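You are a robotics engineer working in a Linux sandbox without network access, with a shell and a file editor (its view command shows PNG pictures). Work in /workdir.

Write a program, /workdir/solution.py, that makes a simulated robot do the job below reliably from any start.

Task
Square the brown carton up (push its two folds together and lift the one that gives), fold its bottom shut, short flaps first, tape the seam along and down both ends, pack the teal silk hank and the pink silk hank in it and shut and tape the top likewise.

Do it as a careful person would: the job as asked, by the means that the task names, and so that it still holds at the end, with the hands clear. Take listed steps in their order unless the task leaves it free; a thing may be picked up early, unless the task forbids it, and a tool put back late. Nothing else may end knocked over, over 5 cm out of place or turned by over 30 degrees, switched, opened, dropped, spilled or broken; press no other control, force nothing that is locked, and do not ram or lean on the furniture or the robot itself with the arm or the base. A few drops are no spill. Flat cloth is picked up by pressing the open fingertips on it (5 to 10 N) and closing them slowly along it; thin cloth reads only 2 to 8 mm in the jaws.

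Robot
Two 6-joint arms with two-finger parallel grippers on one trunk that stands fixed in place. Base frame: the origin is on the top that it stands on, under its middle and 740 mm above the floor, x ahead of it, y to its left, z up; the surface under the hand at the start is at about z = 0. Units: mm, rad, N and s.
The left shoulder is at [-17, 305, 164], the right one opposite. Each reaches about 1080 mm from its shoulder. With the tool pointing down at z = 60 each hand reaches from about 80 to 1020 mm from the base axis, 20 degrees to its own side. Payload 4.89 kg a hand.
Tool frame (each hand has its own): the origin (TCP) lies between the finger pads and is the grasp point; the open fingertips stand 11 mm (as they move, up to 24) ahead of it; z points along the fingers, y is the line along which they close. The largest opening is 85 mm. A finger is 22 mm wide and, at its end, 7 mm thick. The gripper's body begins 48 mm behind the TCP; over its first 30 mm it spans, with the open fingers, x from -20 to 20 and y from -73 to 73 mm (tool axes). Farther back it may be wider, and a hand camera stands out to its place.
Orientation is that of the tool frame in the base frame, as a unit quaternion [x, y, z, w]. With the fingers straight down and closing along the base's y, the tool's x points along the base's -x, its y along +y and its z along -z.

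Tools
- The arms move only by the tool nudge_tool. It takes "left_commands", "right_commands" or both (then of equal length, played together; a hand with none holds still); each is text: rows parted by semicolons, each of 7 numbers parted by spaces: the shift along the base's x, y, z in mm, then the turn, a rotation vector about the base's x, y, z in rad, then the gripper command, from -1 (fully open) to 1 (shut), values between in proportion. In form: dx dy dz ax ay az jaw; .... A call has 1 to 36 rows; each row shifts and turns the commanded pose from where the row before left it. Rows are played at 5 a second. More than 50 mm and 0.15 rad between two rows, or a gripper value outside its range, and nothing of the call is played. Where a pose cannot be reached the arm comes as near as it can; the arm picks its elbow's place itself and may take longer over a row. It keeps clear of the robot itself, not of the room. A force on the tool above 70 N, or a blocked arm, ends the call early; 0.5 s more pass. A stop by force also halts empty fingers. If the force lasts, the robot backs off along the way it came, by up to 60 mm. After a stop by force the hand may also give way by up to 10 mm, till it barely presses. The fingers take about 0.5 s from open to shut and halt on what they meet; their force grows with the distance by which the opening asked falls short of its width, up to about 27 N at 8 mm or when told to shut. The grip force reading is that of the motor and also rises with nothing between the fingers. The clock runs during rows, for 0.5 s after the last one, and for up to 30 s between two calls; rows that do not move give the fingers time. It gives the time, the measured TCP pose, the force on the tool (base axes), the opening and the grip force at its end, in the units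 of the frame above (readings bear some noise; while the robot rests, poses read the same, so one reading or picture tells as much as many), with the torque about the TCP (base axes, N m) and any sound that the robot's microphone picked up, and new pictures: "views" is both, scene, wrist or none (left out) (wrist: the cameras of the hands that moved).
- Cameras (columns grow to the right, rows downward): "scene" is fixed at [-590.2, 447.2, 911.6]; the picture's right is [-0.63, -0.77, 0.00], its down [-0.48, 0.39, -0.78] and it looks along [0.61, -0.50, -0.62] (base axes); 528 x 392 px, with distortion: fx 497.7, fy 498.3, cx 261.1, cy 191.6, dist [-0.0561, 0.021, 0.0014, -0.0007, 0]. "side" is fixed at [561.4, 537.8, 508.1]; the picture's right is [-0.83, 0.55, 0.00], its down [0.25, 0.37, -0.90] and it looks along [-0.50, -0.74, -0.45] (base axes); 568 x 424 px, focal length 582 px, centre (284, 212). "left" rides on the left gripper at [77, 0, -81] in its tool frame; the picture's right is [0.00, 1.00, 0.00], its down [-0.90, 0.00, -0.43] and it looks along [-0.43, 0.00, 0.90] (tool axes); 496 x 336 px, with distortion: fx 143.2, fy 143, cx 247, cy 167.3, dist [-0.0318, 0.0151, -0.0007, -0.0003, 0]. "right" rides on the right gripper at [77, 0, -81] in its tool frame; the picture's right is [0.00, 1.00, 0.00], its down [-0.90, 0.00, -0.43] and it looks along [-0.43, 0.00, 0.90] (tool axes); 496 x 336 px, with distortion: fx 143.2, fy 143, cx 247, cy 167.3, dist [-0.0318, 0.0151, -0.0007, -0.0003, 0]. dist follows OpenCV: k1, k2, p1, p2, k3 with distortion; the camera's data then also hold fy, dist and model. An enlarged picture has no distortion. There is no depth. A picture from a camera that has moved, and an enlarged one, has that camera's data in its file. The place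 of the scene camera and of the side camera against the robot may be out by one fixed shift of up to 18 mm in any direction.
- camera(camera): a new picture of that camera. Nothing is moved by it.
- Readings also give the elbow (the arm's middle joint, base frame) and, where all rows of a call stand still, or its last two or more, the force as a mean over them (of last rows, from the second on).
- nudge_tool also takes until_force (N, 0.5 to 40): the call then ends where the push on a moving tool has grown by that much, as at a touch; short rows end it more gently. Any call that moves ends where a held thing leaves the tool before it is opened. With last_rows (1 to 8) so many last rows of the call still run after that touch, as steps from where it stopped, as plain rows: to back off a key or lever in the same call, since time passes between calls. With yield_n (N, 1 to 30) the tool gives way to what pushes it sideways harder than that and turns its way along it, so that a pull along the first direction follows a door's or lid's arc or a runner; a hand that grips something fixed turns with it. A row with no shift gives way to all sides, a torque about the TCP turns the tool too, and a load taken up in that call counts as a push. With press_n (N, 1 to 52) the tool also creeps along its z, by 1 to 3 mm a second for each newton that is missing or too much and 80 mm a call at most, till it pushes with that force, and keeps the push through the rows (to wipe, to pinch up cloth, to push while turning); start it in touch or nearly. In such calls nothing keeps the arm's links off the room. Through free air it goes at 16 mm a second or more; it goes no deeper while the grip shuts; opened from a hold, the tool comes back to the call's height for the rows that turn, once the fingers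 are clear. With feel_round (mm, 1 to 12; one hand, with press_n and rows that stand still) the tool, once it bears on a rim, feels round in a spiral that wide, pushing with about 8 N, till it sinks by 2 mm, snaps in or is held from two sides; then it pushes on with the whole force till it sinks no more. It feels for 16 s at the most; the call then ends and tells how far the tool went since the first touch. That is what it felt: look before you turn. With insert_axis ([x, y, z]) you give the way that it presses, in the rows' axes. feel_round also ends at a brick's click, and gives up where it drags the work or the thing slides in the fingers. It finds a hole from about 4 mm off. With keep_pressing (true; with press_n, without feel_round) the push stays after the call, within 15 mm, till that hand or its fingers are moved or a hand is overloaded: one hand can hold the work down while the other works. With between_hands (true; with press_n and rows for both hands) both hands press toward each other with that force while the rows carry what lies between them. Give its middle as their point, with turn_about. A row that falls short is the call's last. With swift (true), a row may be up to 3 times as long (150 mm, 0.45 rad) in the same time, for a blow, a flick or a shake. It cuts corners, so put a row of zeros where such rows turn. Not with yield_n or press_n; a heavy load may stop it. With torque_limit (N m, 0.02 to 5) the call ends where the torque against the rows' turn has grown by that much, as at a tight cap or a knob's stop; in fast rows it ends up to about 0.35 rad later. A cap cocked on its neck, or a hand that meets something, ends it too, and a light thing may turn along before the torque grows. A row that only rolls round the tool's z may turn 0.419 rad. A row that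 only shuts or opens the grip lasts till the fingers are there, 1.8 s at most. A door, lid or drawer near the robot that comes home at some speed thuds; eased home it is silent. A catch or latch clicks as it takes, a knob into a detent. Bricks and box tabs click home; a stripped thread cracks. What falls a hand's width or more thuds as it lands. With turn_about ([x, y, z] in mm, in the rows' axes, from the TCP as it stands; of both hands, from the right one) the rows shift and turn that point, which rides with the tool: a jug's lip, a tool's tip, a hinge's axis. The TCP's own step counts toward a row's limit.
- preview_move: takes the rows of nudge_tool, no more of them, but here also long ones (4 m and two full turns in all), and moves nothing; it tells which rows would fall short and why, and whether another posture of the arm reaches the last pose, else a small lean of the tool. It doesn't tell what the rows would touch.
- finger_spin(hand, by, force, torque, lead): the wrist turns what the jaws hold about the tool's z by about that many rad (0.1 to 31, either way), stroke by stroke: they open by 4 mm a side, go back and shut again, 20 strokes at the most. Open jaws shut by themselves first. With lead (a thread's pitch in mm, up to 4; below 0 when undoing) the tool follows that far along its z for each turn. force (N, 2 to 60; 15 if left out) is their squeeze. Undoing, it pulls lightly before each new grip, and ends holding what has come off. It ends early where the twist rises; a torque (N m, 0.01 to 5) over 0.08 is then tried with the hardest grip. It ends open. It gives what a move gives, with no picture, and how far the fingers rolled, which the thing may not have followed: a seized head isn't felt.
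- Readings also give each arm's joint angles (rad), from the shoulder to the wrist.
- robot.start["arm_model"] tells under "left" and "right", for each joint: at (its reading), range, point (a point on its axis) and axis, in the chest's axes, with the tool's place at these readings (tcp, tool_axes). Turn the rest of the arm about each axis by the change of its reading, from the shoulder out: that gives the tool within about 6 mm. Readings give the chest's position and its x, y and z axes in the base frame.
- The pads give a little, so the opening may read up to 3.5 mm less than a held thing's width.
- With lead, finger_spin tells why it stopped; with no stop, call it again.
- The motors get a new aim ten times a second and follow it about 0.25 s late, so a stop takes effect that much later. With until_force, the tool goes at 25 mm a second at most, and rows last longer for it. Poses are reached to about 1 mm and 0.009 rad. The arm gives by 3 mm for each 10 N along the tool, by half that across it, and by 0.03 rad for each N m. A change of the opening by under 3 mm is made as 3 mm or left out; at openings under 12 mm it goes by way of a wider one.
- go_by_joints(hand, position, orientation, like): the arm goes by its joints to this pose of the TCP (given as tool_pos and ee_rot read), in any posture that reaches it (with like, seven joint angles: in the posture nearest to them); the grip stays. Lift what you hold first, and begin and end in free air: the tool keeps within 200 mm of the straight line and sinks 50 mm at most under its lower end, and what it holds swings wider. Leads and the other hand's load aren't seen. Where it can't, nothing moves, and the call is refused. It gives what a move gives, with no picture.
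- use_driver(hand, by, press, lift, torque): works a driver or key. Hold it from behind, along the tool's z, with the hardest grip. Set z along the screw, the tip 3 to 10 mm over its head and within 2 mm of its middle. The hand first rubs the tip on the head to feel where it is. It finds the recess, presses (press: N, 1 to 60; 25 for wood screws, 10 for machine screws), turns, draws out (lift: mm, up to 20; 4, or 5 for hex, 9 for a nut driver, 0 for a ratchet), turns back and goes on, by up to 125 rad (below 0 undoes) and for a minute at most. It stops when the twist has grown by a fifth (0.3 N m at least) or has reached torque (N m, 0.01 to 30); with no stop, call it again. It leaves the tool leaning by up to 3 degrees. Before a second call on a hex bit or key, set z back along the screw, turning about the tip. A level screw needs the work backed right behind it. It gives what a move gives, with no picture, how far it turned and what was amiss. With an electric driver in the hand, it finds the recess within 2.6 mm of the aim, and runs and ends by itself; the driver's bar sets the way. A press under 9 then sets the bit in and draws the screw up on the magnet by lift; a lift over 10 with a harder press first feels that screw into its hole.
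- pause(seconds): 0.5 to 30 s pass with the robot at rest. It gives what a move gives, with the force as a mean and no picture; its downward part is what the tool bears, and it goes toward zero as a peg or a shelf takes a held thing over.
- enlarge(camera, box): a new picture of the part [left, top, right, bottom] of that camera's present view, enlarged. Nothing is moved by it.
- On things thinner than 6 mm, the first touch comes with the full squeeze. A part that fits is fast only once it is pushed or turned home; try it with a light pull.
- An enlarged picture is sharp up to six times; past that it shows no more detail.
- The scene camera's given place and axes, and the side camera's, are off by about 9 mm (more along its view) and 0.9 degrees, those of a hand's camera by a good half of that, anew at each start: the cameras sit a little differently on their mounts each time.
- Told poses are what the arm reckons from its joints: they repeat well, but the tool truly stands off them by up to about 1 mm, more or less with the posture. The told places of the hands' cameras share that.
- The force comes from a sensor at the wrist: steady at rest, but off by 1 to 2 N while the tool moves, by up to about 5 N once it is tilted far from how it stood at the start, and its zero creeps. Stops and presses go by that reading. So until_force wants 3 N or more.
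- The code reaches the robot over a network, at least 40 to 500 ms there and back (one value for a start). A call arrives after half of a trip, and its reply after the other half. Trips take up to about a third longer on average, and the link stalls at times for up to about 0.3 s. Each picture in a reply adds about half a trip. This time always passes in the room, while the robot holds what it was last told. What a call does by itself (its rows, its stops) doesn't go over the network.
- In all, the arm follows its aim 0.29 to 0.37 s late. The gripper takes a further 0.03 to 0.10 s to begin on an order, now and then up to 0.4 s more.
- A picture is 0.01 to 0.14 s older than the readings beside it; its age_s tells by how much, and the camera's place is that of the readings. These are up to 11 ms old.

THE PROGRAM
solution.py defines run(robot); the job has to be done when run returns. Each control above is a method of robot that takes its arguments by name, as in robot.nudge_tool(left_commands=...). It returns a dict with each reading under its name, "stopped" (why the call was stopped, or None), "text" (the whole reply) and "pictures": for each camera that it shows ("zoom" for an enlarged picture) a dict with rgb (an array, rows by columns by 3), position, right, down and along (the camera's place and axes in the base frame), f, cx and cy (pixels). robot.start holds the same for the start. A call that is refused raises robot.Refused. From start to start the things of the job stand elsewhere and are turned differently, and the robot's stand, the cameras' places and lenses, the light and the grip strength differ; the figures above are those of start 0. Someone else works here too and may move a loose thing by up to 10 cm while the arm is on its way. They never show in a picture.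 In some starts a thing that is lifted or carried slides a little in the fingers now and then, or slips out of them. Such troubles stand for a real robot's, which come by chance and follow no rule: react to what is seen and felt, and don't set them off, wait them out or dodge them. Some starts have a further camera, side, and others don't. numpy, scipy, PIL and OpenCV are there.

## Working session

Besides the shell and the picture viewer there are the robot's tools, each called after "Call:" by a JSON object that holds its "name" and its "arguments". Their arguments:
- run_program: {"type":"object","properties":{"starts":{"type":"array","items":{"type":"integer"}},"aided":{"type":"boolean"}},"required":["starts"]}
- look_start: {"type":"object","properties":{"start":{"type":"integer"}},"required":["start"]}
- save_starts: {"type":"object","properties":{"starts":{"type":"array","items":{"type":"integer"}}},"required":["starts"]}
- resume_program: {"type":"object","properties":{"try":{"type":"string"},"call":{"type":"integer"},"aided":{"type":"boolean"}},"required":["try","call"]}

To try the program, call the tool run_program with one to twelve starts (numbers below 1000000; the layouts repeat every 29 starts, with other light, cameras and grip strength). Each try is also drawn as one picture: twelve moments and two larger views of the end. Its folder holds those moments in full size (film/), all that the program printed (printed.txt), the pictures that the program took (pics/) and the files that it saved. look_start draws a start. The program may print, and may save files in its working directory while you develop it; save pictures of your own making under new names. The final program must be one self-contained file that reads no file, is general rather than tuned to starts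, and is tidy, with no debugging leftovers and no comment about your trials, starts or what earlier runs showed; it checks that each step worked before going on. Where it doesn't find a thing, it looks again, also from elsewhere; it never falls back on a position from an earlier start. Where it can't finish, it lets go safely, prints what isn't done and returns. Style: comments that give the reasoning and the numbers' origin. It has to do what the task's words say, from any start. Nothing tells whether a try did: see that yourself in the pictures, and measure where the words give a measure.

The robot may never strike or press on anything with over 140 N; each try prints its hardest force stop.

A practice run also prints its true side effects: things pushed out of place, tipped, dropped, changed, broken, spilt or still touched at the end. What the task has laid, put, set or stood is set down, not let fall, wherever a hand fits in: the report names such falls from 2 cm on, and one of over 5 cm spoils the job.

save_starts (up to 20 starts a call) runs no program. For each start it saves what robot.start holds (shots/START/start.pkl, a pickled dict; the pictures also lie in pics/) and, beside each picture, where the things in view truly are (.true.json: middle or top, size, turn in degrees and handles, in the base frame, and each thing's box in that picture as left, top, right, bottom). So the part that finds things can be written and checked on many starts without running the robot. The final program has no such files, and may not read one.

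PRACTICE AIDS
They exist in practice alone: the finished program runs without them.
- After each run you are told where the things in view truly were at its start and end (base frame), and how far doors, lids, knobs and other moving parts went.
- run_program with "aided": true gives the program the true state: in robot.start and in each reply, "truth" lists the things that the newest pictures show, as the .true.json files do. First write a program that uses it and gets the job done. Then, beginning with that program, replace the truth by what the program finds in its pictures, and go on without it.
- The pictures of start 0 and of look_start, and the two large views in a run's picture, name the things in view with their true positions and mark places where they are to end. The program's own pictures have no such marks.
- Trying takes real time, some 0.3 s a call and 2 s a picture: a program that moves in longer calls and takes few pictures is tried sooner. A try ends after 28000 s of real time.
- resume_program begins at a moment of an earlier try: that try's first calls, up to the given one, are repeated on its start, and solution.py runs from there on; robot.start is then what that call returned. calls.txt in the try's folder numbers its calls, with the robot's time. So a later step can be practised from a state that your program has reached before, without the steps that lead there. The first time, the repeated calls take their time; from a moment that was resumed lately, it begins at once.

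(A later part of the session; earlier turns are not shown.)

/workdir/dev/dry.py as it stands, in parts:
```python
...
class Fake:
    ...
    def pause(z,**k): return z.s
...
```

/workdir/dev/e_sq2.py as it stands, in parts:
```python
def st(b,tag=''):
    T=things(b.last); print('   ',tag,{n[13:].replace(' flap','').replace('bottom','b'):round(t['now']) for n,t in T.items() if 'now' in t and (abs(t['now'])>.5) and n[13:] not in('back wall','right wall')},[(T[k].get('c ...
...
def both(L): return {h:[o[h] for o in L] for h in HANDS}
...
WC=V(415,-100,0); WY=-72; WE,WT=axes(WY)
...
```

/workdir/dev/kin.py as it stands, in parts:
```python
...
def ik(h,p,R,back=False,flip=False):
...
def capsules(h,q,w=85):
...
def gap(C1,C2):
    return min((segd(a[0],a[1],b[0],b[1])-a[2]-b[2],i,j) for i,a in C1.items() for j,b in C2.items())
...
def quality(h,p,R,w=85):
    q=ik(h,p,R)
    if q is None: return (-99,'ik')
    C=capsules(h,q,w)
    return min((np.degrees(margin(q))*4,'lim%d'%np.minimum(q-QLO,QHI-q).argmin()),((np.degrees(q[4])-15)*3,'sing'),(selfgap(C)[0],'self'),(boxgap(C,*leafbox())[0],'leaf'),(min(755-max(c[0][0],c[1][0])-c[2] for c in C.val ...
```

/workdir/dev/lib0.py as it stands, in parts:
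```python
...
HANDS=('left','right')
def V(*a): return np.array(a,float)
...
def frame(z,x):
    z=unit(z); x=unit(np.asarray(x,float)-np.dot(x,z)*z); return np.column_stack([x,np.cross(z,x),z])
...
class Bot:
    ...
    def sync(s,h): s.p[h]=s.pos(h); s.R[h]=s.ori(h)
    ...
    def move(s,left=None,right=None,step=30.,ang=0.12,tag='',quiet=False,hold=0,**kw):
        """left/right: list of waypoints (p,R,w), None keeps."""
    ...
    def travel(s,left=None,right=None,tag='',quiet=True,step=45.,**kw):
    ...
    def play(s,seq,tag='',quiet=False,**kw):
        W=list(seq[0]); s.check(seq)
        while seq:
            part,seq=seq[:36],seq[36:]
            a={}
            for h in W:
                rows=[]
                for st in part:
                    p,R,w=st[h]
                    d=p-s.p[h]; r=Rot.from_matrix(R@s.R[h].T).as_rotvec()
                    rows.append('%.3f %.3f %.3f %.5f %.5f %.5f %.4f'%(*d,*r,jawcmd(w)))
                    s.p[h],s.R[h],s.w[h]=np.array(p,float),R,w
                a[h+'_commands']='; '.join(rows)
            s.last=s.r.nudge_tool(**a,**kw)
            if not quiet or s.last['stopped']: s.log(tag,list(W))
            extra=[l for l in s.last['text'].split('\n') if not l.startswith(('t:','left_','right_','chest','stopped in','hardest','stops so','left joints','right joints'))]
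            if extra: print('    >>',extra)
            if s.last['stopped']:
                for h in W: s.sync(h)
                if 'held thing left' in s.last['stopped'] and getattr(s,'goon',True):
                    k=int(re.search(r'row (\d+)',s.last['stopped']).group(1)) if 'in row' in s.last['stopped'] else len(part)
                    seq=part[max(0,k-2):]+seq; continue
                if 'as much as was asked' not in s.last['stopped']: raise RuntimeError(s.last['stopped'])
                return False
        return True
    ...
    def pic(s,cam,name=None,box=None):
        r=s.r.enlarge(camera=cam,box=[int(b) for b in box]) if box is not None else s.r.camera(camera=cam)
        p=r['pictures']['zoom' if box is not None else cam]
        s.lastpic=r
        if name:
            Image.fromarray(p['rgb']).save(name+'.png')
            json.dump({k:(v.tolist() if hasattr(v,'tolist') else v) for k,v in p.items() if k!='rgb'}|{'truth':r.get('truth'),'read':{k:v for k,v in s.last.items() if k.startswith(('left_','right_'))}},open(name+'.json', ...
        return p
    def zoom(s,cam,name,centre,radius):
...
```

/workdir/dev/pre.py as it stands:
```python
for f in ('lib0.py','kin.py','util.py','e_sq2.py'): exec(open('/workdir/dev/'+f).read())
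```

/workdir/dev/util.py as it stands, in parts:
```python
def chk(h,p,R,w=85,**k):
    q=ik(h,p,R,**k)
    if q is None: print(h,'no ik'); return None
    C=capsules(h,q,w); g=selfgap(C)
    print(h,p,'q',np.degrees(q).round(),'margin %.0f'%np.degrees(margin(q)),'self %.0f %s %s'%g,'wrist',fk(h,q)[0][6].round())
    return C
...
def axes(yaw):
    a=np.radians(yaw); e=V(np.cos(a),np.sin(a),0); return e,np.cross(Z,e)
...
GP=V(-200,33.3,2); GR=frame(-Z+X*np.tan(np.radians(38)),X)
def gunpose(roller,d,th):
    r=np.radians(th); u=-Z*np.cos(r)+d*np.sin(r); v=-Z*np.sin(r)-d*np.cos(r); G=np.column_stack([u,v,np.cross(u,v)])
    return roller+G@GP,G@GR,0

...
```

View /tmp/m.png

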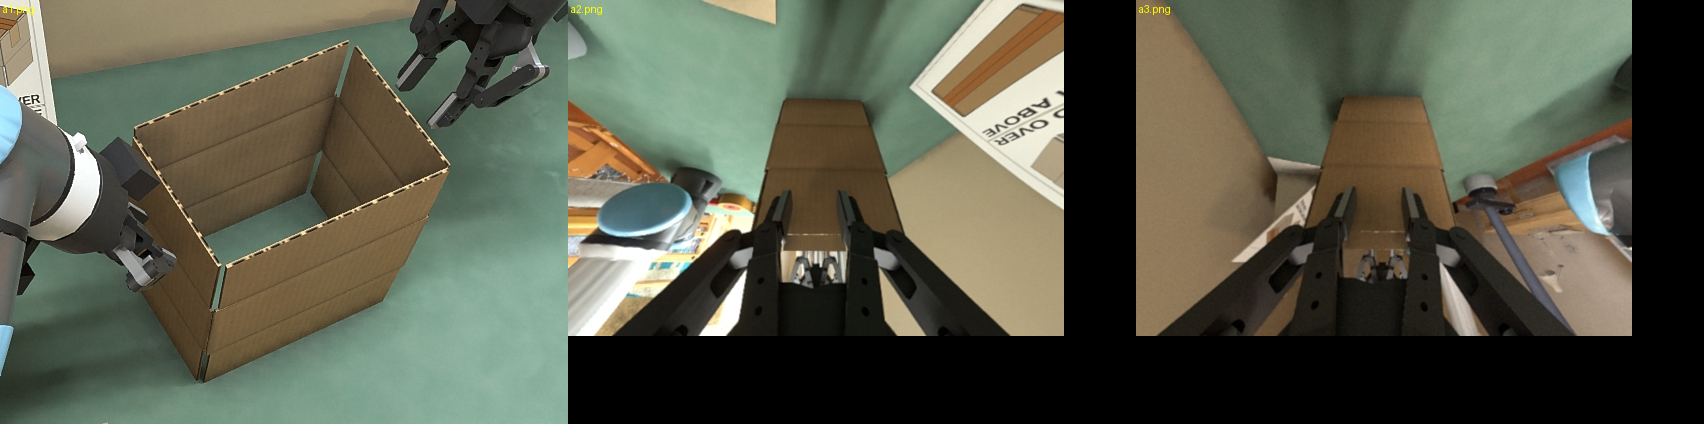

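```bash
cd /workdir/dev; python3 - <<'E'
s=open('lib0.py').read()
s=s.replace("""            if extra: print('    >>',extra)
""","""            if extra: print('    >>',extra)
            for h in W:
                if h+' hand out of reach' in s.last['text']: s.sync(h)
""")
open('lib0.py','w').write(s)
E
cat >> e_sq2.py <<'E'
def tiplen(w): return 10+13*np.sqrt(max(0,1-(w/88)**2))
def onflap(hinge,inw,al,rho,lean,w=30,press=0):
    r=np.radians(al); f=np.sin(r)*inw+np.cos(r)*Z; m=-np.cos(r)*inw+np.sin(r)*Z
    R=frame(-Z+inw*np.tan(np.radians(lean)),-inw)
    tip=min((R@V(s*11,0,tiplen(w)) for s in(-1,1)),key=lambda p:p@m)
    mid=R@V(0,0,tiplen(w))
    return hinge+f*(rho-mid@f)+m*(2-press-tip@m),R,w
E
cat > e.py <<'E'
def main(robot):
    b=Bot(robot); c=V(420,-98,0); e,t=axes(-76)
    S=lambda al,rho=55:dict(left=onflap(c-112*e+163*Z,e,al,rho,25),right=onflap(c+112*e+163*Z,-e,al,rho,25))
    b.move(**S(-15),quiet=1)
    a0=-10
    for top in (45,90,110,130):
        b.move(**both([S(a) for a in range(a0,top+1,5)]),hold=3); st(b,top)
        b.move(**both([S(a) for a in range(top,top-70,-5)]),hold=3); st(b,'back'); a0=top-65
    b.move(**both([S(a) for a in range(a0,131,5)]),quiet=1)
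    b.move(**both([S(a) for a in range(131,146,2)]),until_force=6); st(b,'lim')
    b.zoom('side','a1',c+170*Z,180)
    b.move(**both([S(a) for a in range(130,50,-5)]),hold=3); st(b,'back')
    b.move(left=(b.p['left']+Z*100,),right=(b.p['right']+Z*100,)); st(b)
    b.last=robot.pause(seconds=20); st(b,'wait')
    b.zoom('side','a2',c+170*Z,180); b.pic('left','a3')
E
./mk lib0.py kin.py util.py e_sq2.py e.py
```

```text
(no output)
```

Call:
{"name": "resume_program", "arguments": {"try": "028_start8", "call": 44, "aided": true}}

```text
start 8: the program ran to its end; ended at 168 s after 18 calls; force stops 0; side effects: none; picture: runs/029_start8/film.png
truly, at the start (base frame, mm): teal silk hank middle [187.0, 208.0, 27.0], turned 5.0 degrees; brown carton inside top [168.0, -72.0, 79.0], turned -95.0 degrees; pink silk hank middle [195.0, 123.0, 27.0], turned 5.0 degrees; carton leaflet middle [504.0, -201.0, 133.0], turned -94.0 degrees; blue towel middle [290.0, 366.0, 26.0], its own corners [[234.0, 280.0, 9.0], [267.0, 335.0, 1.0], [325.0, 450.0, 1.0], [230.0, 330.0, 14.0]], 16% lying open; brown carton left top flap middle [290.0, -47.0, 8.0], turned to 0.0 degrees (shut 90.0, open 0.0); brown carton front top flap middle [291.0, -82.0, 2.0], turned to 0.0 degrees (shut 90.0, open 0.0); brown carton back top flap middle [278.0, -232.0, 11.0], turned to 0.0 degrees (shut 90.0, open 0.0)
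truly, at the end (base frame, mm): brown carton middle [345.0, -117.0, 122.0], turned -75.0 degrees; teal silk hank middle [187.0, 208.0, 27.0], turned 5.0 degrees; brown carton inside top [419.0, -97.0, 161.0], turned -75.0 degrees; pink silk hank middle [195.0, 123.0, 27.0], turned 5.0 degrees; brown carton right bottom flap middle [440.0, -170.0, 169.0], turned to 81.1 degrees (shut 90.0, open 0.0); brown carton left bottom flap middle [399.0, -27.0, 170.0], turned to 80.6 degrees (shut 90.0, open 0.0); brown carton back bottom flap middle [494.0, -80.0, 205.0], turned to 0.0 degrees (shut 90.0, open 0.0); brown carton front bottom flap middle [345.0, -117.0, 205.0], turned to 0.1 degrees (shut 90.0, open 0.0); brown carton right wall middle [449.0, -206.0, 122.0], turned to 88.7 degrees (shut 90.0, open 0.0); brown carton left wall middle [390.0, 10.0, 122.0], turned to 88.7 degrees (shut 90.0, open 0.0); brown carton back wall middle [494.0, -80.0, 122.0], turned to 91.3 degrees (shut 90.0, open 0.0); brown carton right top flap middle [449.0, -206.0, 42.0], turned to 0.0 degrees (shut 90.0, open 0.0); brown carton left top flap middle [390.0, 10.0, 42.0], turned to 0.0 degrees (shut 90.0, open 0.0); brown carton back top flap middle [493.0, -80.0, 38.0], turned to 0.8 degrees (shut 90.0, open 0.0); brown carton front top flap middle [345.0, -117.0, 38.0], turned to 0.9 degrees (shut 90.0, open 0.0); order board middle [191.0, 165.0, 3.0], turned -85.0 degrees
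truly, parts that move: brown carton left top flap turns from 90 (shut) to 0 (open) degrees: 0 at the start, 0 to 0 on the way, 0 at the end; brown carton front top flap turns from 90 (shut) to 0 (open) degrees: 0 at the start, 0 to 2.3 on the way, 0.9 at the end; brown carton back top flap turns from 90 (shut) to 0 (open) degrees: 0 at the start, 0 to 2.8 on the way, 0.8 at the end; brown carton left wall turns from 90 (shut) to 0 (open) degrees: 2 at the start, 2 to 134.9 on the way, 88.7 at the end; brown carton left bottom flap turns from 90 (shut) to 0 (open) degrees: 0 at the start, 0 to 143.9 on the way, 80.6 at the end; brown carton front bottom flap turns from 90 (shut) to 0 (open) degrees: 0 at the start, 0 to 0.1 on the way, 0.1 at the end; brown carton right top flap turns from 90 (shut) to 0 (open) degrees: -0 at the start, -0 to -0 on the way, 0 at the end; brown carton right wall turns from 90 (shut) to 0 (open) degrees: 2 at the start, 2 to 134.9 on the way, 88.7 at the end
```

```bash
cd /workdir/dev; ./show
```

```text
runs/029_start8
[102.2]  | l [399.1 -14.2 226.6] e[ 0.  -0.2  0.5] a0.3 F[0.  6.5 1.9] w30.4 | r [ 441.4 -183.2  226.7] e[ 0.5 -1.2  0.6] a0.6 F[ 0.  -2.7  2.3] w30.4
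    45 {'right b': 45, 'left b': 45, 'left wall': 89, 'front top': 1, 'back top': 1} [([345.0, -116.0, 122.0], -76.0, 90), ([419.0, -97.0, 161.0], -76.0, None)]
[106.3]  | l [383.5  48.7 229.4] e[ 0.4 -1.2 -1. ] a0.3 F[0.4 2.2 1. ] w30.4 | r [ 456.7 -246.1  230.3] e[-0.2 -0.2 -0.1] a0.6 F[-0.1  1.6  0.7] w30.4
    back {'left b': 21, 'right b': 21, 'left wall': 89, 'front top': 1, 'back top': 1} [([345.0, -116.0, 122.0], -76.0, 90), ([419.0, -97.0, 161.0], -76.0, None)]
[112.2]  | l [403.8 -33.5 191. ] e[-0.1  0.1  1.2] a0.2 F[0.9 4.4 4.4] w30.4 | r [ 436.  -163.2  191.2] e[-0.1 -0.8  1.4] a0.6 F[ 0.7 -0.9  4.7] w30.4
    90 {'right b': 90, 'left b': 89, 'left wall': 89, 'back top': 1, 'front top': 1} [([345.0, -117.0, 121.0], -75.0, 90), ([419.0, -97.0, 161.0], -75.0, None)]
[116.4]  | l [394.4   5.1 236.1] e[ 0.1 -0.1 -0.7] a0.3 F[1.5 2.4 0.3] w30.1 | r [ 445.2 -201.7  236.4] e[-0.5 -0.5 -0.4] a0.6 F[-0.1  1.4  0. ] w30.4
    back {'left b': 46, 'right b': 47, 'left wall': 89, 'back top': 1, 'front top': 1} [([345.0, -117.0, 122.0], -75.0, 90), ([419.0, -97.0, 161.0], -75.0, None)]
[121.3]  | l [404.3 -34.  174.1] e[ 0.4 -0.4  0.6] a0.3 F[1.1 3.1 4.7] w30.4 | r [ 436.2 -162.8  174. ] e[ 0.1 -0.4  0.5] a0.5 F[0.3 0.2 4.4] w30.4
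    110 {'left b': 110, 'right b': 111, 'left wall': 88, 'back top': 1, 'front top': 1} [([345.0, -116.0, 121.0], -75.0, 90), ([420.0, -97.0, 161.0], -75.0, None)]
[125.5]  | l [399.1 -14.2 226.1] e[ 0.  -0.2 -0. ] a0.3 F[0.6 2.2 0.2] w30.4 | r [ 440.4 -182.5  225.8] e[-0.5 -0.5 -0.3] a0.6 F[-0.1  1.2  0.3] w30.4
    back {'right b': 58, 'left b': 58, 'left wall': 88, 'back top': 1, 'front top': 1} [([345.0, -116.0, 122.0], -75.0, 90), ([420.0, -97.0, 161.0], -75.0, None)]
[130.4]  | l [402.6 -29.2 157.5] e[-0.1 -0.6  0.5] a0.4 F[1.6 0.  3.4] w30.4 | r [ 437.7 -167.4  157.9] e[0.4 0.  0.9] a0.4 F[-0.4  1.8  4. ] w30.4
    130 {'left b': 130, 'right b': 130, 'left wall': 88, 'back top': 1, 'front top': 1} [([345.0, -116.0, 121.0], -75.0, 90), ([420.0, -96.0, 161.0], -75.0, None)]
[134.6]  | l [402.2 -28.2 207.5] e[-0.3 -0.4 -0.7] a0.3 F[0.4 2.3 0.5] w30.4 | r [ 437.5 -168.6  207.9] e[-0.  -0.4 -0.3] a0.5 F[0.  1.1 0. ] w30.4
    back {'left b': 70, 'right b': 70, 'left wall': 89, 'front top': 1, 'back top': 1} [([345.0, -116.0, 122.0], -75.0, 90), ([419.0, -97.0, 161.0], -75.0, None)]
[140.4]  | l [401.3 -22.2 145.8] e[ 0.5 -1.2  0.4] a0.5 F[1.4 0.2 3.2] w30.4 | r [ 439.3 -175.   146.2] e[ 0.1 -0.   0.8] a0.5 F[0.1 3.3 2.4] w30.1
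    lim {'left b': 144, 'right b': 144, 'left wall': 89, 'front top': 1, 'back top': 1} [([345.0, -116.0, 121.0], -75.0, 90), ([419.0, -97.0, 161.0], -75.0, None)]
[145.5]  | l [401.1 -22.4 217.5] e[ 0.1 -0.6 -0.4] a0.3 F[1.8 1.7 0.6] w30.4 | r [ 438.6 -174.5  217.9] e[-0.4 -0.3  0. ] a0.5 F[-0.4  1.4 -0.2] w30.4
    back {'left b': 81, 'right b': 81, 'left wall': 89, 'back top': 1, 'front top': 1} [([345.0, -117.0, 122.0], -75.0, 90), ([419.0, -97.0, 161.0], -75.0, None)]
[147.0]  | l [400.5 -22.1 318.3] e[-0.5 -0.3  0.4] a0.3 F[ 1.   2.1 -0.2] w30.4 | r [ 438.9 -174.6  318.1] e[-0.1 -0.4  0.2] a0.5 F[0.  1.2 0.2] w30.4
     {'right b': 81, 'left b': 81, 'left wall': 89, 'back top': 1, 'front top': 1} [([345.0, -117.0, 122.0], -75.0, 90), ([419.0, -97.0, 161.0], -75.0, None)]
    wait {'right b': 81, 'left b': 81, 'left wall': 89, 'back top': 1, 'front top': 1} [([345.0, -117.0, 122.0], -75.0, 90), ([419.0, -97.0, 161.0], -75.0, None)]
62 168.0 s camera
04:46:45
```

View /tmp/m.png

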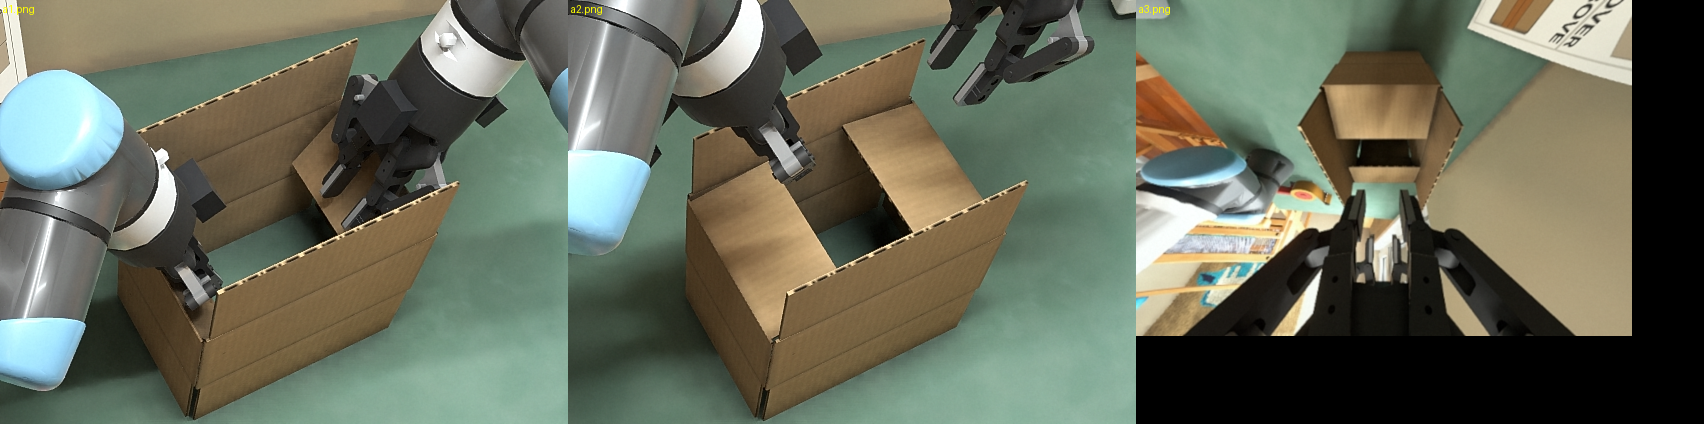

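```bash
cd /workdir/dev; sed -n '50,56p' ../runs/029_start8/calls.txt; cat > e.py <<'E'
def main(robot):
    b=Bot(robot); c=V(419,-98,0); e,t=axes(-75)
    L=lambda al,rho=55:dict(left=onflap(c-77*t+167*Z,t,al,rho,28),right=onflap(c+77*t+167*Z,-t,al,rho,28))
    up=lambda D,z:{h:(p+Z*z,R,w) for h,(p,R,w) in D.items()}
    b.move(left=(b.p['left']+Z*80-e*60,),right=(b.p['right']+Z*80+e*60,)); st(b)
    b.travel(**up(L(-20),70)); b.move(**L(-20),quiet=1)
    for a in (0,10,20,30,45,60,75,85,90):
        b.move(**L(a),step=5,hold=2); st(b,a)
    b.zoom('side','a1',c+170*Z,180)
    b.move(**L(94),step=5,hold=2); st(b,94)
    b.move(**L(98),step=5,hold=2); st(b,98)
    b.move(**both([L(a) for a in range(90,15,-5)]),hold=3); st(b,'back')
    b.zoom('side','a2',c+170*Z,180); b.pic('left','a3')
E
./mk lib0.py kin.py util.py e_sq2.py e.py; ./dr 8 029
```

```text
50 121.3 s nudge_tool
51 125.5 s nudge_tool
52 130.4 s nudge_tool
53 134.6 s nudge_tool
54 138.1 s nudge_tool
55 140.4 s nudge_tool
56 140.6 s camera
    !! {'arms': (-64, 'w2', 'el')}
    !! {'arms': (-56, 'w2', 'el')}
    !! {'arms': (-19, 'w2', 'el')}
    !! {'arms': (-4, 'w2', 'el')}
dry done
```

```bash
cd /workdir/dev; cat > /tmp/g.py <<'E'
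exec(open('pre.py').read())
c=V(419,-98,0); e,t=axes(-75)
for sg in (1,-1):
 for lean in (28,15):
  for al in (-20,45,90):
    D=dict(left=onflap(c-sg*77*t+167*Z,sg*t,al,55,lean),right=onflap(c+sg*77*t+167*Z,-sg*t,al,55,lean))
    C=[chk(h,*D[h]) for h in HANDS]; print(sg,lean,al,gap(*C),[quality(h,*D[h]) for h in HANDS])
E
python3 /tmp/g.py | cut -c1-200
```

```text
left [ 304.7 -128.6  233.9] q [ 64.  15.  95. 116. 117.  77.] margin 53 self 69 fo w2 wrist [ 195. -158.  448.]
right [533.3 -67.4 233.9] q [  22.   29.   67.   68.   87. -174.] margin 1 self 79 fo w2 wrist [643. -38. 448.]
1 28 -20 (np.float64(-21.04092671544754), 'w2', 'up') [(np.float64(68.69142281391376), 'self'), (np.float64(5.209029996556058), 'lim5')]
left [ 368.5 -111.5  229.2] q [ 57.  16.  96. 121. 117.  70.] margin 53 self 69 fo w2 wrist [ 259. -141.  443.]
right [469.5 -84.5 229.2] q [  23.   20.   81.   73.   86. -173.] margin 2 self 79 fo w2 wrist [579. -55. 443.]
1 28 45 (np.float64(71.51772230062298), 'w2', 'el') [(np.float64(69.31615723583164), 'self'), (np.float64(7.908597261625193), 'lim5')]
left [ 387.7 -106.4  193.8] q [ 56.  18.  99. 127. 116.  68.] margin 54 self 70 fo w2 wrist [ 278. -136.  407.]
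right [450.3 -89.6 193.8] q [  23.   19.   88.   79.   86. -173.] margin 2 self 79 fo w2 wrist [560. -60. 407.]
1 28 90 (np.float64(34.3008474845794), 'f-1', 'f1') [(np.float64(69.54405402283439), 'self'), (np.float64(8.83015974757442), 'lim5')]
left [ 309.1 -127.4  235.7] q [ 58.  14.  93. 111. 104.  73.] margin 66 self 77 fo w2 wrist [ 249. -144.  469.]
right [528.9 -68.6 235.7] q [  23.   20.   80.   85.   88. -172.] margin 2 self 80 fo w2 wrist [589. -52. 469.]
1 15 -20 (np.float64(49.89597705382852), 'w2', 'el') [(np.float64(76.54354029385374), 'self'), (np.float64(9.999059468620441), 'lim5')]
left [ 371.5 -110.7  232.7] q [ 52.  15.  92. 113. 104.  67.] margin 66 self 77 fo w2 wrist [ 311. -127.  466.]
right [466.5 -85.3 232.7] q [  24.   12.   91.   88.   88. -172.] margin 3 self 80 fo w2 wrist [527. -69. 466.]
1 15 45 (np.float64(30.512038589933454), 'w1', 'w1') [(np.float64(76.76722823453176), 'self'), (np.float64(13.413783408754355), 'lim5')]
left [ 392.2 -105.2  193.3] q [ 51.  18.  95. 119. 104.  65.] margin 66 self 77 fo w2 wrist [ 332. -121.  427.]
right [445.8 -90.8 193.3] q [  24.   11.   98.   94.   88. -171.] margin 4 self 80 fo w2 wrist [506. -75. 427.]
1 15 90 (np.float64(-8.810654321759145), 'w1', 'w1') [(np.float64(76.85014586492258), 'self'), (np.float64(14.719182546159733), 'lim5')]
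left [533.3 -67.4 233.9] q [  28.   35.   59.   73.   71. -141.] margin 34 self 76 fo w2 wrist [643. -38. 448.]
right [ 304.7 -128.6  233.9] q [ 36. -27. 138. 137. 100.  18.] margin 26 self 78 fo w2 wrist [ 195. -158.  448.]
-1 28 -20 (np.float64(206.1538808630665), 'f-1', 'f1') [(np.float64(62.863841395114264), 'wall'), (np.float64(78.26502076390463), 'self')]
left [469.5 -84.5 229.2] q [  31.   29.   69.   78.   70. -137.] margin 38 self 75 fo w2 wrist [579. -55. 443.]
right [ 368.5 -111.5  229.2] q [ 32. -17. 133. 143.  98.  15.] margin 31 self 79 fo w2 wrist [ 259. -141.  443.]
-1 28 45 (np.float64(73.89576500960828), 'f-1', 'f1') [(np.float64(75.47868055404766), 'self'), (np.float64(78.75380762140131), 'self')]
left [450.3 -89.6 193.8] q [  33.   29.   75.   84.   70. -136.] margin 39 self 75 fo w2 wrist [560. -60. 407.]
right [ 387.7 -106.4  193.8] q [ 31. -11. 135. 151.  97.  14.] margin 29 self 79 fo w2 wrist [ 278. -136.  407.]
-1 28 90 (np.float64(34.30084748457908), 'f-1', 'f1') [(np.float64(75.36959721752658), 'self'), (np.float64(78.85287955755018), 'self')]
left [528.9 -68.6 235.7] q [  31.   29.   67.   86.   79. -135.] margin 40 self 78 fo w2 wrist [589. -52. 469.]
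right [ 309.1 -127.4  235.7] q [ 32. -23. 129. 121.  94.  17.] margin 35 self 79 fo w2 wrist [ 249. -144.  469.]
-1 15 -20 (np.float64(198.16008418828795), 'w1', 'w2') [(np.float64(77.95474054199573), 'self'), (np.float64(79.3563098505731), 'self')]
left [466.5 -85.3 232.7] q [  35.   25.   75.   90.   79. -131.] margin 44 self 78 fo w2 wrist [527. -69. 466.]
right [ 371.5 -110.7  232.7] q [ 29. -14. 124. 125.  94.  14.] margin 40 self 79 fo w2 wrist [ 311. -127.  466.]
-1 15 45 (np.float64(72.67942143404073), 'w2', 'w2') [(np.float64(77.76038572207528), 'self'), (np.float64(79.4462252218907), 'self')]
left [445.8 -90.8 193.3] q [  36.   25.   81.   96.   78. -130.] margin 45 self 78 fo w2 wrist [506. -75. 427.]
right [ 392.2 -105.2  193.3] q [ 28.  -9. 126. 132.  93.  13.] margin 38 self 79 fo w2 wrist [ 332. -121.  427.]
-1 15 90 (np.float64(29.854565646762552), 'w2', 'w2') [(np.float64(77.69467004182607), 'self'), (np.float64(79.46727623326774), 'self')]
```

```bash
cd /workdir/dev; sed -i 's/dict(left=onflap(c-77/dict(right=onflap(c-77/; s/right=onflap(c+77/left=onflap(c+77/' e.py; ./mk lib0.py kin.py util.py e_sq2.py e.py; ./dr 8 029
```

```text
dry done
```

Call:
{"name": "resume_program", "arguments": {"try": "029_start8", "call": 53, "aided": true}}

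```text
start 8: the program ran to its end; ended at 148 s after 7 calls; force stops 1, the hardest at 70 N; side effects: post carton back bottom is still touched; post carton front bottom is still touched; picture: runs/030_start8/film.png
truly, at the start (base frame, mm): teal silk hank middle [187.0, 208.0, 27.0], turned 5.0 degrees; brown carton inside top [168.0, -72.0, 79.0], turned -95.0 degrees; pink silk hank middle [195.0, 123.0, 27.0], turned 5.0 degrees; carton leaflet middle [504.0, -201.0, 133.0], turned -94.0 degrees; blue towel middle [290.0, 366.0, 26.0], its own corners [[234.0, 280.0, 9.0], [267.0, 335.0, 1.0], [325.0, 450.0, 1.0], [230.0, 330.0, 14.0]], 16% lying open; brown carton left top flap middle [290.0, -47.0, 8.0], turned to 0.0 degrees (shut 90.0, open 0.0); brown carton front top flap middle [291.0, -82.0, 2.0], turned to 0.0 degrees (shut 90.0, open 0.0); brown carton back top flap middle [278.0, -232.0, 11.0], turned to 0.0 degrees (shut 90.0, open 0.0)
truly, at the end (base frame, mm): brown carton middle [349.0, -116.0, 121.0], turned -75.0 degrees; teal silk hank middle [187.0, 208.0, 27.0], turned 5.0 degrees; brown carton inside top [423.0, -96.0, 162.0], turned -75.0 degrees; pink silk hank middle [195.0, 123.0, 27.0], turned 5.0 degrees; brown carton front bottom flap middle [353.0, -115.0, 205.0], turned to 7.9 degrees (shut 90.0, open 0.0); brown carton back bottom flap middle [492.0, -78.0, 206.0], turned to 7.9 degrees (shut 90.0, open 0.0); brown carton back wall middle [497.0, -76.0, 122.0], turned to 90.1 degrees (shut 90.0, open 0.0); brown carton left bottom flap middle [403.0, -23.0, 177.0], turned to 70.4 degrees (shut 90.0, open 0.0); brown carton right bottom flap middle [442.0, -170.0, 176.0], turned to 70.4 degrees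 (shut 90.0, open 0.0); brown carton left wall middle [394.0, 12.0, 122.0], turned to 89.9 degrees (shut 90.0, open 0.0); brown carton right wall middle [452.0, -204.0, 122.0], turned to 89.9 degrees (shut 90.0, open 0.0); brown carton front top flap middle [350.0, -116.0, 38.0], turned to 0.9 degrees (shut 90.0, open 0.0); brown carton back top flap middle [497.0, -76.0, 39.0], turned to 0.8 degrees (shut 90.0, open 0.0); brown carton left top flap middle [394.0, 12.0, 42.0], turned to 0.0 degrees (shut 90.0, open 0.0); brown carton right top flap middle [452.0, -204.0, 42.0], turned to 0.0 degrees (shut 90.0, open 0.0); order board middle [191.0, 165.0, 3.0], turned -85.0 degrees
truly, parts that move: brown carton left top flap turns from 90 (shut) to 0 (open) degrees: 0 at the start, 0 to 0 on the way, 0 at the end; brown carton front top flap turns from 90 (shut) to 0 (open) degrees: 0 at the start, -0.3 to 1.4 on the way, 0.9 at the end; brown carton back top flap turns from 90 (shut) to 0 (open) degrees: 0 at the start, 0 to 1 on the way, 0.8 at the end; brown carton right bottom flap turns from 90 (shut) to 0 (open) degrees: -0 at the start, -0 to 129.8 on the way, 70.4 at the end; brown carton left bottom flap turns from 90 (shut) to 0 (open) degrees: 1.4 at the start, 1.4 to 129.5 on the way, 70.4 at the end; brown carton right wall turns from 90 (shut) to 0 (open) degrees: 92.4 at the start, 88.4 to 92.4 on the way, 89.9 at the end; brown carton left wall turns from 90 (shut) to 0 (open) degrees: 92.4 at the start, 88.4 to 92.4 on the way, 89.9 at the end; brown carton front bottom flap turns from 90 (shut) to 0 (open) degrees: 0.1 at the start, 0.1 to 8.3 on the way, 7.9 at the end
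```

```bash
cd /workdir/dev; ./show
```

```text
runs/030_start8
[136.1]  | l [387.3  29.9 288.4] e[0.4 0.1 0.9] a0.1 F[ 0.6  2.  -0.6] w30.4 | r [ 452.5 -226.4  288.1] e[-0.3  0.1  0.4] a0.1 F[-0.7  1.  -0.1] w30.4
     {'right b': 70, 'left b': 70, 'left wall': 89, 'back top': 1, 'front top': 1} [([345.0, -116.0, 122.0], -75.0, 90), ([419.0, -97.0, 161.0], -75.0, None)]
[142.9]  | l [515.3 -71.8 241.5] e[ 0.5  0.5 -0.1] a0.3 F[-0.3  2.7  1.1] w30.1 | r [ 323.8 -123.9  241.9] e[ 0.6 -0.2  0.3] a0.2 F[-0.2  0.5 -0.9] w30.4
    0 {'left b': 70, 'right b': 70, 'left wall': 88, 'front top': 1, 'back top': 1} [([345.0, -116.0, 122.0], -75.0, 90), ([419.0, -97.0, 161.0], -75.0, None)]
[144.6]  | l [506.8 -73.3 243. ] e[2.4 1.8 0.4] a0.6 F[6.9 5.6 0.6] w30.7 | r [ 331.9 -122.2  242.1] e[-1.7 -1.3 -0.5] a0.4 F[-8.3 -3.5 -0.9] w30.7
    10 {'back b': 8, 'front b': 8, 'left b': 70, 'right b': 70, 'left wall': 90, 'back top': 1, 'front top': 1} [([346.0, -117.0, 122.0], -76.0, 90), ([420.0, -98.0, 162.0], -76.0, None)]
[146.3]  | l [506.4 -72.2 243.8] e[12.6  5.8  2.3] a1.9 F[35.8 14.3  0.7] w30.7 | r [ 334.2 -121.4  241.9] e[-10.   -3.4   0.4] a1.4 F[-37.1 -11.3   3.5] w31.7
    20 {'back b': 8, 'front b': 8, 'left b': 70, 'right b': 70, 'left wall': 90, 'back top': 1} [([348.0, -117.0, 121.0], -75.0, 89), ([421.0, -97.0, 162.0], -75.0, None)]
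[147.8]  | l [508.6 -70.7 243.1] e[25.2 10.   4.9] a3.9 F[4.4 2.5 1.2] w30.4 | r [ 335.6 -120.6  242.5] e[-19.   -5.3   4.3] a2.5 F[-4.8 -0.9  1.2] w30.1 STOP stopped in row 5 (right hand): the force on the tool passed its limit a
5,hold=2); st(b,a)
    ~~~~~~^^^^^^^^^^^^^^^^^^^^^^
  File "solution.py", line 54, in move
    return s.play(seq+[seq[-1]]*hold,tag,quiet,**kw)
           ~~~~~~^^^^^^^^^^^^^^^^^^^^^^^^^^^^^^^^^^^
  File "solution.py", line 114, in play
    if 'as much as was asked' not in s.last['stopped']: raise RuntimeError(s.last['stopped'])
                                                        ^^^^^^^^^^^^^^^^^^^^^^^^^^^^^^^^^^^^^
RuntimeError: stopped in row 5 (right hand): the force on the tool passed its limit at 70 N (the readings are from after the stop); the commanded pose is now the measured one
60 147.8 s nudge_tool
04:48:23
```

View /tmp/m.png

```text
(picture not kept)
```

```bash
cd /workdir/dev; sed -i 's/for a in (0,10,20,30,45/for a in (10,15,20,25,30,45/; s/b.p\[.left.\]+Z\*80/b.p["left"]+Z*0/; s/b.p\[.right.\]+Z\*80/b.p["right"]+Z*0/' e.py; ./mk lib0.py kin.py util.py e_sq2.py e.py
```

```text
(no output)
```

Call:
{"name": "resume_program", "arguments": {"try": "029_start8", "call": 62, "aided": true}}

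```text
start 8: the program ran to its end; ended at 199 s after 20 calls; force stops 0; side effects: none; picture: runs/031_start8/film.png
truly, at the start (base frame, mm): teal silk hank middle [187.0, 208.0, 27.0], turned 5.0 degrees; brown carton inside top [168.0, -72.0, 79.0], turned -95.0 degrees; pink silk hank middle [195.0, 123.0, 27.0], turned 5.0 degrees; carton leaflet middle [504.0, -201.0, 133.0], turned -94.0 degrees; blue towel middle [290.0, 366.0, 26.0], its own corners [[234.0, 280.0, 9.0], [267.0, 335.0, 1.0], [325.0, 450.0, 1.0], [230.0, 330.0, 14.0]], 16% lying open; brown carton left top flap middle [290.0, -47.0, 8.0], turned to 0.0 degrees (shut 90.0, open 0.0); brown carton front top flap middle [291.0, -82.0, 2.0], turned to 0.0 degrees (shut 90.0, open 0.0); brown carton back top flap middle [278.0, -232.0, 11.0], turned to 0.0 degrees (shut 90.0, open 0.0)
truly, at the end (base frame, mm): brown carton middle [345.0, -118.0, 122.0], turned -75.0 degrees; teal silk hank middle [187.0, 208.0, 27.0], turned 5.0 degrees; brown carton inside top [419.0, -98.0, 161.0], turned -75.0 degrees; pink silk hank middle [195.0, 123.0, 27.0], turned 5.0 degrees; brown carton front bottom flap middle [373.0, -110.0, 191.0], turned to 50.4 degrees (shut 90.0, open 0.0); brown carton back bottom flap middle [465.0, -86.0, 192.0], turned to 50.4 degrees (shut 90.0, open 0.0); brown carton back wall middle [493.0, -79.0, 122.0], turned to 90.2 degrees (shut 90.0, open 0.0); brown carton right bottom flap middle [438.0, -169.0, 165.0], turned to 87.1 degrees (shut 90.0, open 0.0); brown carton left bottom flap middle [400.0, -27.0, 165.0], turned to 87.1 degrees (shut 90.0, open 0.0); brown carton right wall middle [448.0, -206.0, 122.0], turned to 89.8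 degrees (shut 90.0, open 0.0); brown carton left wall middle [390.0, 10.0, 122.0], turned to 89.8 degrees (shut 90.0, open 0.0); brown carton front top flap middle [346.0, -118.0, 38.0], turned to 1.5 degrees (shut 90.0, open 0.0); brown carton back top flap middle [493.0, -79.0, 38.0], turned to 0.7 degrees (shut 90.0, open 0.0); brown carton right top flap middle [448.0, -206.0, 42.0], turned to 0.0 degrees (shut 90.0, open 0.0); brown carton left top flap middle [390.0, 10.0, 42.0], turned to 0.0 degrees (shut 90.0, open 0.0); order board middle [191.0, 165.0, 3.0], turned -85.0 degrees
truly, parts that move: brown carton left top flap turns from 90 (shut) to 0 (open) degrees: 0 at the start, 0 to 0 on the way, 0 at the end; brown carton front top flap turns from 90 (shut) to 0 (open) degrees: 0 at the start, 0 to 1.5 on the way, 1.5 at the end; brown carton back top flap turns from 90 (shut) to 0 (open) degrees: 0 at the start, 0 to 1 on the way, 0.7 at the end; brown carton left bottom flap turns from 90 (shut) to 0 (open) degrees: 69.7 at the start, 69.7 to 143.9 on the way, 87.1 at the end; brown carton right bottom flap turns from 90 (shut) to 0 (open) degrees: 69.9 at the start, 69.9 to 144.7 on the way, 87.1 at the end; brown carton left wall turns from 90 (shut) to 0 (open) degrees: 88.8 at the start, 88.6 to 89.9 on the way, 89.8 at the end; brown carton right wall turns from 90 (shut) to 0 (open) degrees: 88.8 at the start, 88.6 to 89.9 on the way, 89.8 at the end; brown carton front bottom flap turns from 90 (shut) to 0 (open) degrees: 0.1 at the start, 0.1 to 90.3 on the way, 50.4 at the end
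```

```bash
cd /workdir/dev; ./show
```

```text
runs/031_start8
[169.1]  | l [385.6  35.8 317.2] e[ 0.5  0.  -0.6] a0.2 F[0.4 1.9 0.5] w30.4 | r [ 454.5 -232.5  317.8] e[ 0.1 -0.   0. ] a0.2 F[-0.7  1.6  0.3] w30.4
     {'left b': 81, 'right b': 81, 'left wall': 89, 'back top': 1, 'front top': 1} [([345.0, -117.0, 122.0], -75.0, 90), ([419.0, -97.0, 161.0], -75.0, None)]
[176.4]  | l [506.4 -74.6 242. ] e[ 2.   0.5 -0.6] a0.6 F[4.1 2.5 0. ] w30.4 | r [ 333.  -120.9  242.3] e[-0.6 -0.  -0.3] a0.3 F[-4.4 -1.  -0.9] w30.4
    10 {'front b': 9, 'back b': 9, 'left b': 80, 'right b': 81, 'left wall': 89, 'front top': 1, 'back top': 1} [([345.0, -116.0, 125.0], -75.0, 90), ([419.0, -96.0, 164.0], -75.0, None)]
[177.9]  | l [502.3 -75.3 242.7] e[3.2 1.2 0.4] a0.7 F[ 6.4  3.9 -0.1] w30.4 | r [ 337.6 -120.2  242.1] e[-1.3 -0.7 -0.2] a0.3 F[-6.8 -2.4 -1. ] w30.4
    15 {'back b': 14, 'front b': 14, 'left b': 81, 'right b': 81, 'left wall': 89, 'back top': 1, 'front top': 1} [([346.0, -117.0, 125.0], -75.0, 90), ([420.0, -97.0, 165.0], -75.0, None)]
[179.4]  | l [497.3 -76.6 241.5] e[ 3.5  1.4 -0. ] a0.6 F[8.7 5.8 0.4] w30.4 | r [ 341.7 -119.   240.8] e[-2.5 -1.  -0.7] a0.5 F[-8.6 -3.9 -1.2] w30.4
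    20 {'back b': 19, 'front b': 18, 'left b': 81, 'right b': 81, 'left wall': 90, 'back top': 1, 'front top': 1} [([346.0, -117.0, 125.0], -76.0, 90), ([420.0, -98.0, 165.0], -76.0, None)]
[180.9]  | l [495.9 -76.1 240.5] e[7.4 3.3 0.4] a1.0 F[17.   7.6  0.9] w30.4 | r [ 344.9 -118.   239.6] e[-4.6 -1.4 -0.5] a0.9 F[-17.4  -6.5  -1.2] w30.7
    25 {'back b': 21, 'front b': 21, 'left b': 82, 'right b': 82, 'left wall': 90, 'back top': 1, 'front top': 1} [([347.0, -117.0, 124.0], -75.0, 89), ([421.0, -97.0, 165.0], -75.0, None)]
[182.4]  | l [493.1 -77.2 239. ] e[9.7 3.5 0.8] a1.4 F[22.4 10.1  1.5] w30.7 | r [ 348.5 -117.1  236.9] e[-6.1 -1.8 -1.3] a1.1 F[-22.9  -8.2  -1.5] w31.4
    30 {'back b': 24, 'front b': 24, 'left b': 83, 'right b': 83, 'left wall': 90, 'back top': 1, 'front top': 1} [([348.0, -117.0, 123.0], -75.0, 89), ([422.0, -97.0, 164.0], -75.0, None)]
[184.9]  | l [472.  -84.4 230.4] e[2.5 0.1 1.2] a0.5 F[4.2 3.4 2.4] w30.4 | r [ 368.1 -112.2  230.7] e[-0.4 -0.7  1.5] a0.5 F[-3.6 -0.9  2.3] w30.1
    45 {'back b': 43, 'front b': 44, 'right b': 86, 'left b': 86, 'left wall': 90, 'back top': 1, 'front top': 2} [([345.0, -118.0, 121.0], -75.0, 90), ([419.0, -98.0, 161.0], -75.0, None)]
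[186.8]  | l [461.  -86.8 217.4] e[2.4 0.6 1.2] a0.4 F[4.  2.  4.7] w30.4 | r [ 379.  -109.   217.9] e[-0.4 -0.4  1.7] a0.5 F[-4.  -0.9  2.6] w30.1
    60 {'back b': 58, 'front b': 59, 'left b': 88, 'right b': 88, 'left wall': 90, 'back top': 1, 'front top': 2} [([345.0, -118.0, 121.0], -75.0, 90), ([419.0, -98.0, 161.0], -75.0, None)]
[188.5]  | l [455.9 -88.1 207.7] e[2.6 0.7 2.5] a0.7 F[5.3 3.  6.5] w30.4 | r [ 384.2 -107.3  207.2] e[-0.5 -0.1  2. ] a0.4 F[-5.2 -1.9  5.1] w30.4
    75 {'back b': 71, 'front b': 74, 'left b': 89, 'right b': 89, 'left wall': 90, 'front top': 2, 'back top': 1} [([345.0, -118.0, 121.0], -75.0, 90), ([419.0, -98.0, 161.0], -75.0, None)]
[190.0]  | l [453.8 -88.9 199.7] e[2.7 0.5 2. ] a0.7 F[3.3 4.3 6.8] w30.4 | r [ 386.3 -106.9  200. ] e[-0.6 -0.3  2.3] a0.4 F[-3.8 -1.9  5.3] w30.4
    85 {'back b': 83, 'front b': 83, 'left b': 89, 'right b': 89, 'left wall': 90, 'back top': 1, 'front top': 2} [([345.0, -118.0, 121.0], -75.0, 90), ([419.0, -98.0, 161.0], -75.0, None)]
[191.3]  | l [451.9 -89.1 195.9] e[1.6 0.5 2.1] a0.6 F[3.2 1.7 6.6] w30.4 | r [ 387.4 -106.5  196.2] e[-0.3 -0.1  2.4] a0.4 F[-3.1 -0.4  5.1] w30.4
    90 {'back b': 88, 'front b': 88, 'left b': 90, 'right b': 90, 'left wall': 90, 'back top': 1, 'front top': 2} [([345.0, -118.0, 121.0], -75.0, 90), ([419.0, -98.0, 161.0], -75.0, None)]
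[193.1]  | l [452.1 -89.2 193.8] e[2.2 0.5 3.2] a0.6 F[ 2.8  2.9 10. ] w30.4 | r [ 387.7 -106.5  194.4] e[-0.4 -0.2  3.8] a0.3 F[-2.7 -0.9  9.1] w30.4
    94 {'back b': 90, 'front b': 90, 'left b': 90, 'right b': 90, 'left wall': 90, 'back top': 1, 'front top': 1} [([345.0, -118.0, 121.0], -75.0, 90), ([419.0, -98.0, 161.0], -75.0, None)]
[194.4]  | l [452.1 -89.1 193.5] e[2.4 0.7 6.2] a0.7 F[ 3.2  3.7 17. ] w30.7 | r [ 387.7 -106.4  194.2] e[-0.6 -0.2  6.9] a0.4 F[-3.3 -1.3 15.2] w30.7
    98 {'back b': 90, 'front b': 90, 'left b': 90, 'right b': 90, 'left wall': 90, 'back top': 1, 'front top': 1} [([345.0, -118.0, 121.0], -75.0, 90), ([419.0, -98.0, 161.0], -75.0, None)]
[198.7]  | l [494.5 -77.7 241. ] e[ 0.7  0.3 -0.5] a0.3 F[-1.3  1.4  0.8] w30.4 | r [ 344.7 -118.8  241.3] e[ 0.5 -0.8 -0.2] a0.4 F[ 0.8  0.5 -0.6] w30.4
    back {'front b': 50, 'back b': 50, 'right b': 87, 'left b': 87, 'left wall': 90, 'front top': 2, 'back top': 1} [([345.0, -118.0, 122.0], -75.0, 90), ([419.0, -98.0, 161.0], -75.0, None)]
82 199.1 s camera
04:49:39
```

```bash
cd /workdir/dev; cat >> util.py <<'E'
def guncaps(p,R):
    G=R@GR.T; o=p-G@GP; f=lambda *a:o+G@V(*a)
    C={'handle':(f(-170,33,0),f(-280,33,0),20),'roller':(f(0,0,-18),f(0,0,18),13),'neck':(f(-20,12,0),f(-60,40,0),28)}
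    for k in range(3): a=k*np.pi/3; C['roll%d'%k]=(f(-110+30*np.cos(a),62+30*np.sin(a),0),f(-110-30*np.cos(a),62-30*np.sin(a),0),31)
    return C
E
cat > /tmp/g.py <<'E'
exec(open('pre.py').read())
c=WC; e,t=WE,WT
for top in (169,95):
  for d,nm in ((e,'to right'),(-e,'to left')):
    for th in (-5,-20,-40,-50):
        print(top,nm,th,[(lambda q:(round(q[0]),q[1]))(quality('right',*gunpose(c+d*s+Z*(top+z),d,th))) for s,z in ((-135,-45),(-127,12),(0,12),(127,12),(127,-50))])
top=169
for d,nm in ((e,'to right'),(-e,'to left')):
 for sl in (40,90):
  for lean in (-20,0,20,45):
   for side in (0,-15,15):
    for cam in (1,-1):
      R=frame(-Z-d*np.tan(np.radians(lean))-t*np.tan(np.radians(side)),cam*d); p=c+d*sl+Z*(top+18)
      q=quality('left',p,R,56)
      if q[0]<10: continue
      CL=capsules('left',ik('left',p,R),56); o=[]
      for th in (-10,-30):
        for s,z in ((-135,-45),(-127,12),(-80,12),(-40,12)):
            P=gunpose(c+d*s+Z*(top+z),d,th); qq=ik('right',*P[:2])
            o.append(round(gap(CL,capsules('right',qq,22)|guncaps(*P[:2]))[0]))
      if min(o[:3])>10: print(nm,sl,lean,side,cam,o)
E
python3 /tmp/g.py | cut -c1-200
```

```text
169 to right -5 [(7, 'lim5'), (6, 'lim5'), (-18, 'lim5'), (10, 'lim5'), (10, 'lim5')]
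169 to right -20 [(20, 'lim5'), (22, 'lim5'), (50, 'lim5'), (34, 'wall'), (34, 'wall')]
169 to right -40 [(75, 'self'), (75, 'self'), (38, 'wall'), (-1, 'wall'), (-1, 'wall')]
169 to right -50 [(65, 'wall'), (62, 'wall'), (23, 'wall'), (-16, 'wall'), (-16, 'wall')]
169 to left -5 [(78, 'self'), (78, 'self'), (77, 'self'), (68, 'self'), (68, 'self')]
169 to left -20 [(76, 'self'), (76, 'self'), (63, 'self'), (54, 'self'), (54, 'self')]
169 to left -40 [(27, 'self'), (26, 'self'), (25, 'self'), (35, 'self'), (35, 'self')]
169 to left -50 [(1, 'self'), (0, 'self'), (6, 'self'), (24, 'self'), (24, 'self')]
95 to right -5 [(7, 'lim5'), (6, 'lim5'), (-18, 'lim5'), (10, 'lim5'), (10, 'lim5')]
95 to right -20 [(20, 'lim5'), (22, 'lim5'), (50, 'lim5'), (34, 'wall'), (34, 'wall')]
95 to right -40 [(75, 'self'), (75, 'self'), (38, 'wall'), (-1, 'wall'), (-1, 'wall')]
95 to right -50 [(65, 'wall'), (62, 'wall'), (23, 'wall'), (-16, 'wall'), (-16, 'wall')]
95 to left -5 [(58, 'lim2'), (78, 'self'), (77, 'self'), (68, 'self'), (68, 'self')]
95 to left -20 [(72, 'lim2'), (76, 'self'), (63, 'self'), (54, 'self'), (54, 'self')]
95 to left -40 [(27, 'self'), (26, 'self'), (25, 'self'), (35, 'self'), (35, 'self')]
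95 to left -50 [(1, 'self'), (0, 'self'), (6, 'self'), (24, 'self'), (24, 'self')]
to left 40 0 0 1 [75, 66, 27, -2, 4, -5, -51, -59]
to left 40 0 15 1 [98, 101, 63, 27, 21, 24, -4, -28]
to left 40 20 0 1 [124, 135, 94, 56, 47, 57, 21, -7]
to left 40 20 0 -1 [66, 81, 34, -6, -1, 32, -11, -51]
to left 40 20 -15 1 [116, 127, 83, 45, 34, 43, -1, -39]
to left 40 20 -15 -1 [56, 84, 39, 3, -15, 35, -2, -39]
to left 40 20 15 1 [134, 139, 94, 56, 61, 81, 48, 16]
to left 40 20 15 -1 [80, 84, 39, 3, 20, 39, -2, -22]
to left 40 45 0 1 [146, 136, 91, 53, 88, 116, 84, 47]
to left 40 45 0 -1 [108, 128, 89, 49, 37, 57, 31, 1]
to left 40 45 -15 1 [144, 136, 90, 52, 81, 110, 76, 45]
to left 40 45 -15 -1 [98, 121, 89, 52, 17, 47, 29, 11]
to left 40 45 15 1 [144, 136, 90, 52, 88, 124, 82, 45]
to left 40 45 15 -1 [123, 136, 90, 52, 59, 74, 38, 11]
to left 90 -20 15 1 [79, 75, 37, 11, 7, 6, -24, -46]
to left 90 -20 15 -1 [75, 73, 31, -4, 7, 6, -24, -46]
to left 90 0 0 1 [122, 112, 69, 35, 50, 44, -2, -41]
to left 90 0 0 -1 [86, 95, 49, 11, 18, 44, -2, -41]
to left 90 0 -15 1 [113, 102, 55, 15, 36, 26, -20, -56]
to left 90 0 -15 -1 [81, 98, 53, 15, 11, 26, -20, -56]
to left 90 0 15 1 [140, 141, 103, 71, 64, 62, 26, 0]
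to left 90 0 15 -1 [97, 98, 53, 16, 34, 54, 12, -15]
to left 90 20 0 1 [169, 180, 138, 102, 89, 100, 60, 29]
to left 90 20 0 -1 [106, 129, 84, 44, 35, 60, 35, -1]
to left 90 20 -15 1 [164, 174, 130, 92, 81, 90, 46, 8]
to left 90 20 -15 -1 [98, 124, 86, 48, 17, 53, 36, 7]
to left 90 20 15 1 [177, 188, 142, 103, 100, 116, 83, 55]
to left 90 20 15 -1 [121, 133, 86, 48, 56, 75, 40, 7]
to left 90 45 0 1 [195, 185, 139, 100, 129, 151, 118, 92]
to left 90 45 0 -1 [153, 167, 130, 99, 76, 89, 59, 35]
to left 90 45 -15 1 [193, 185, 138, 100, 125, 147, 112, 83]
to left 90 45 -15 -1 [145, 161, 123, 95, 63, 79, 49, 32]
to left 90 45 15 1 [193, 185, 138, 100, 123, 156, 126, 92]
to left 90 45 15 -1 [164, 179, 138, 100, 95, 107, 75, 45]
```

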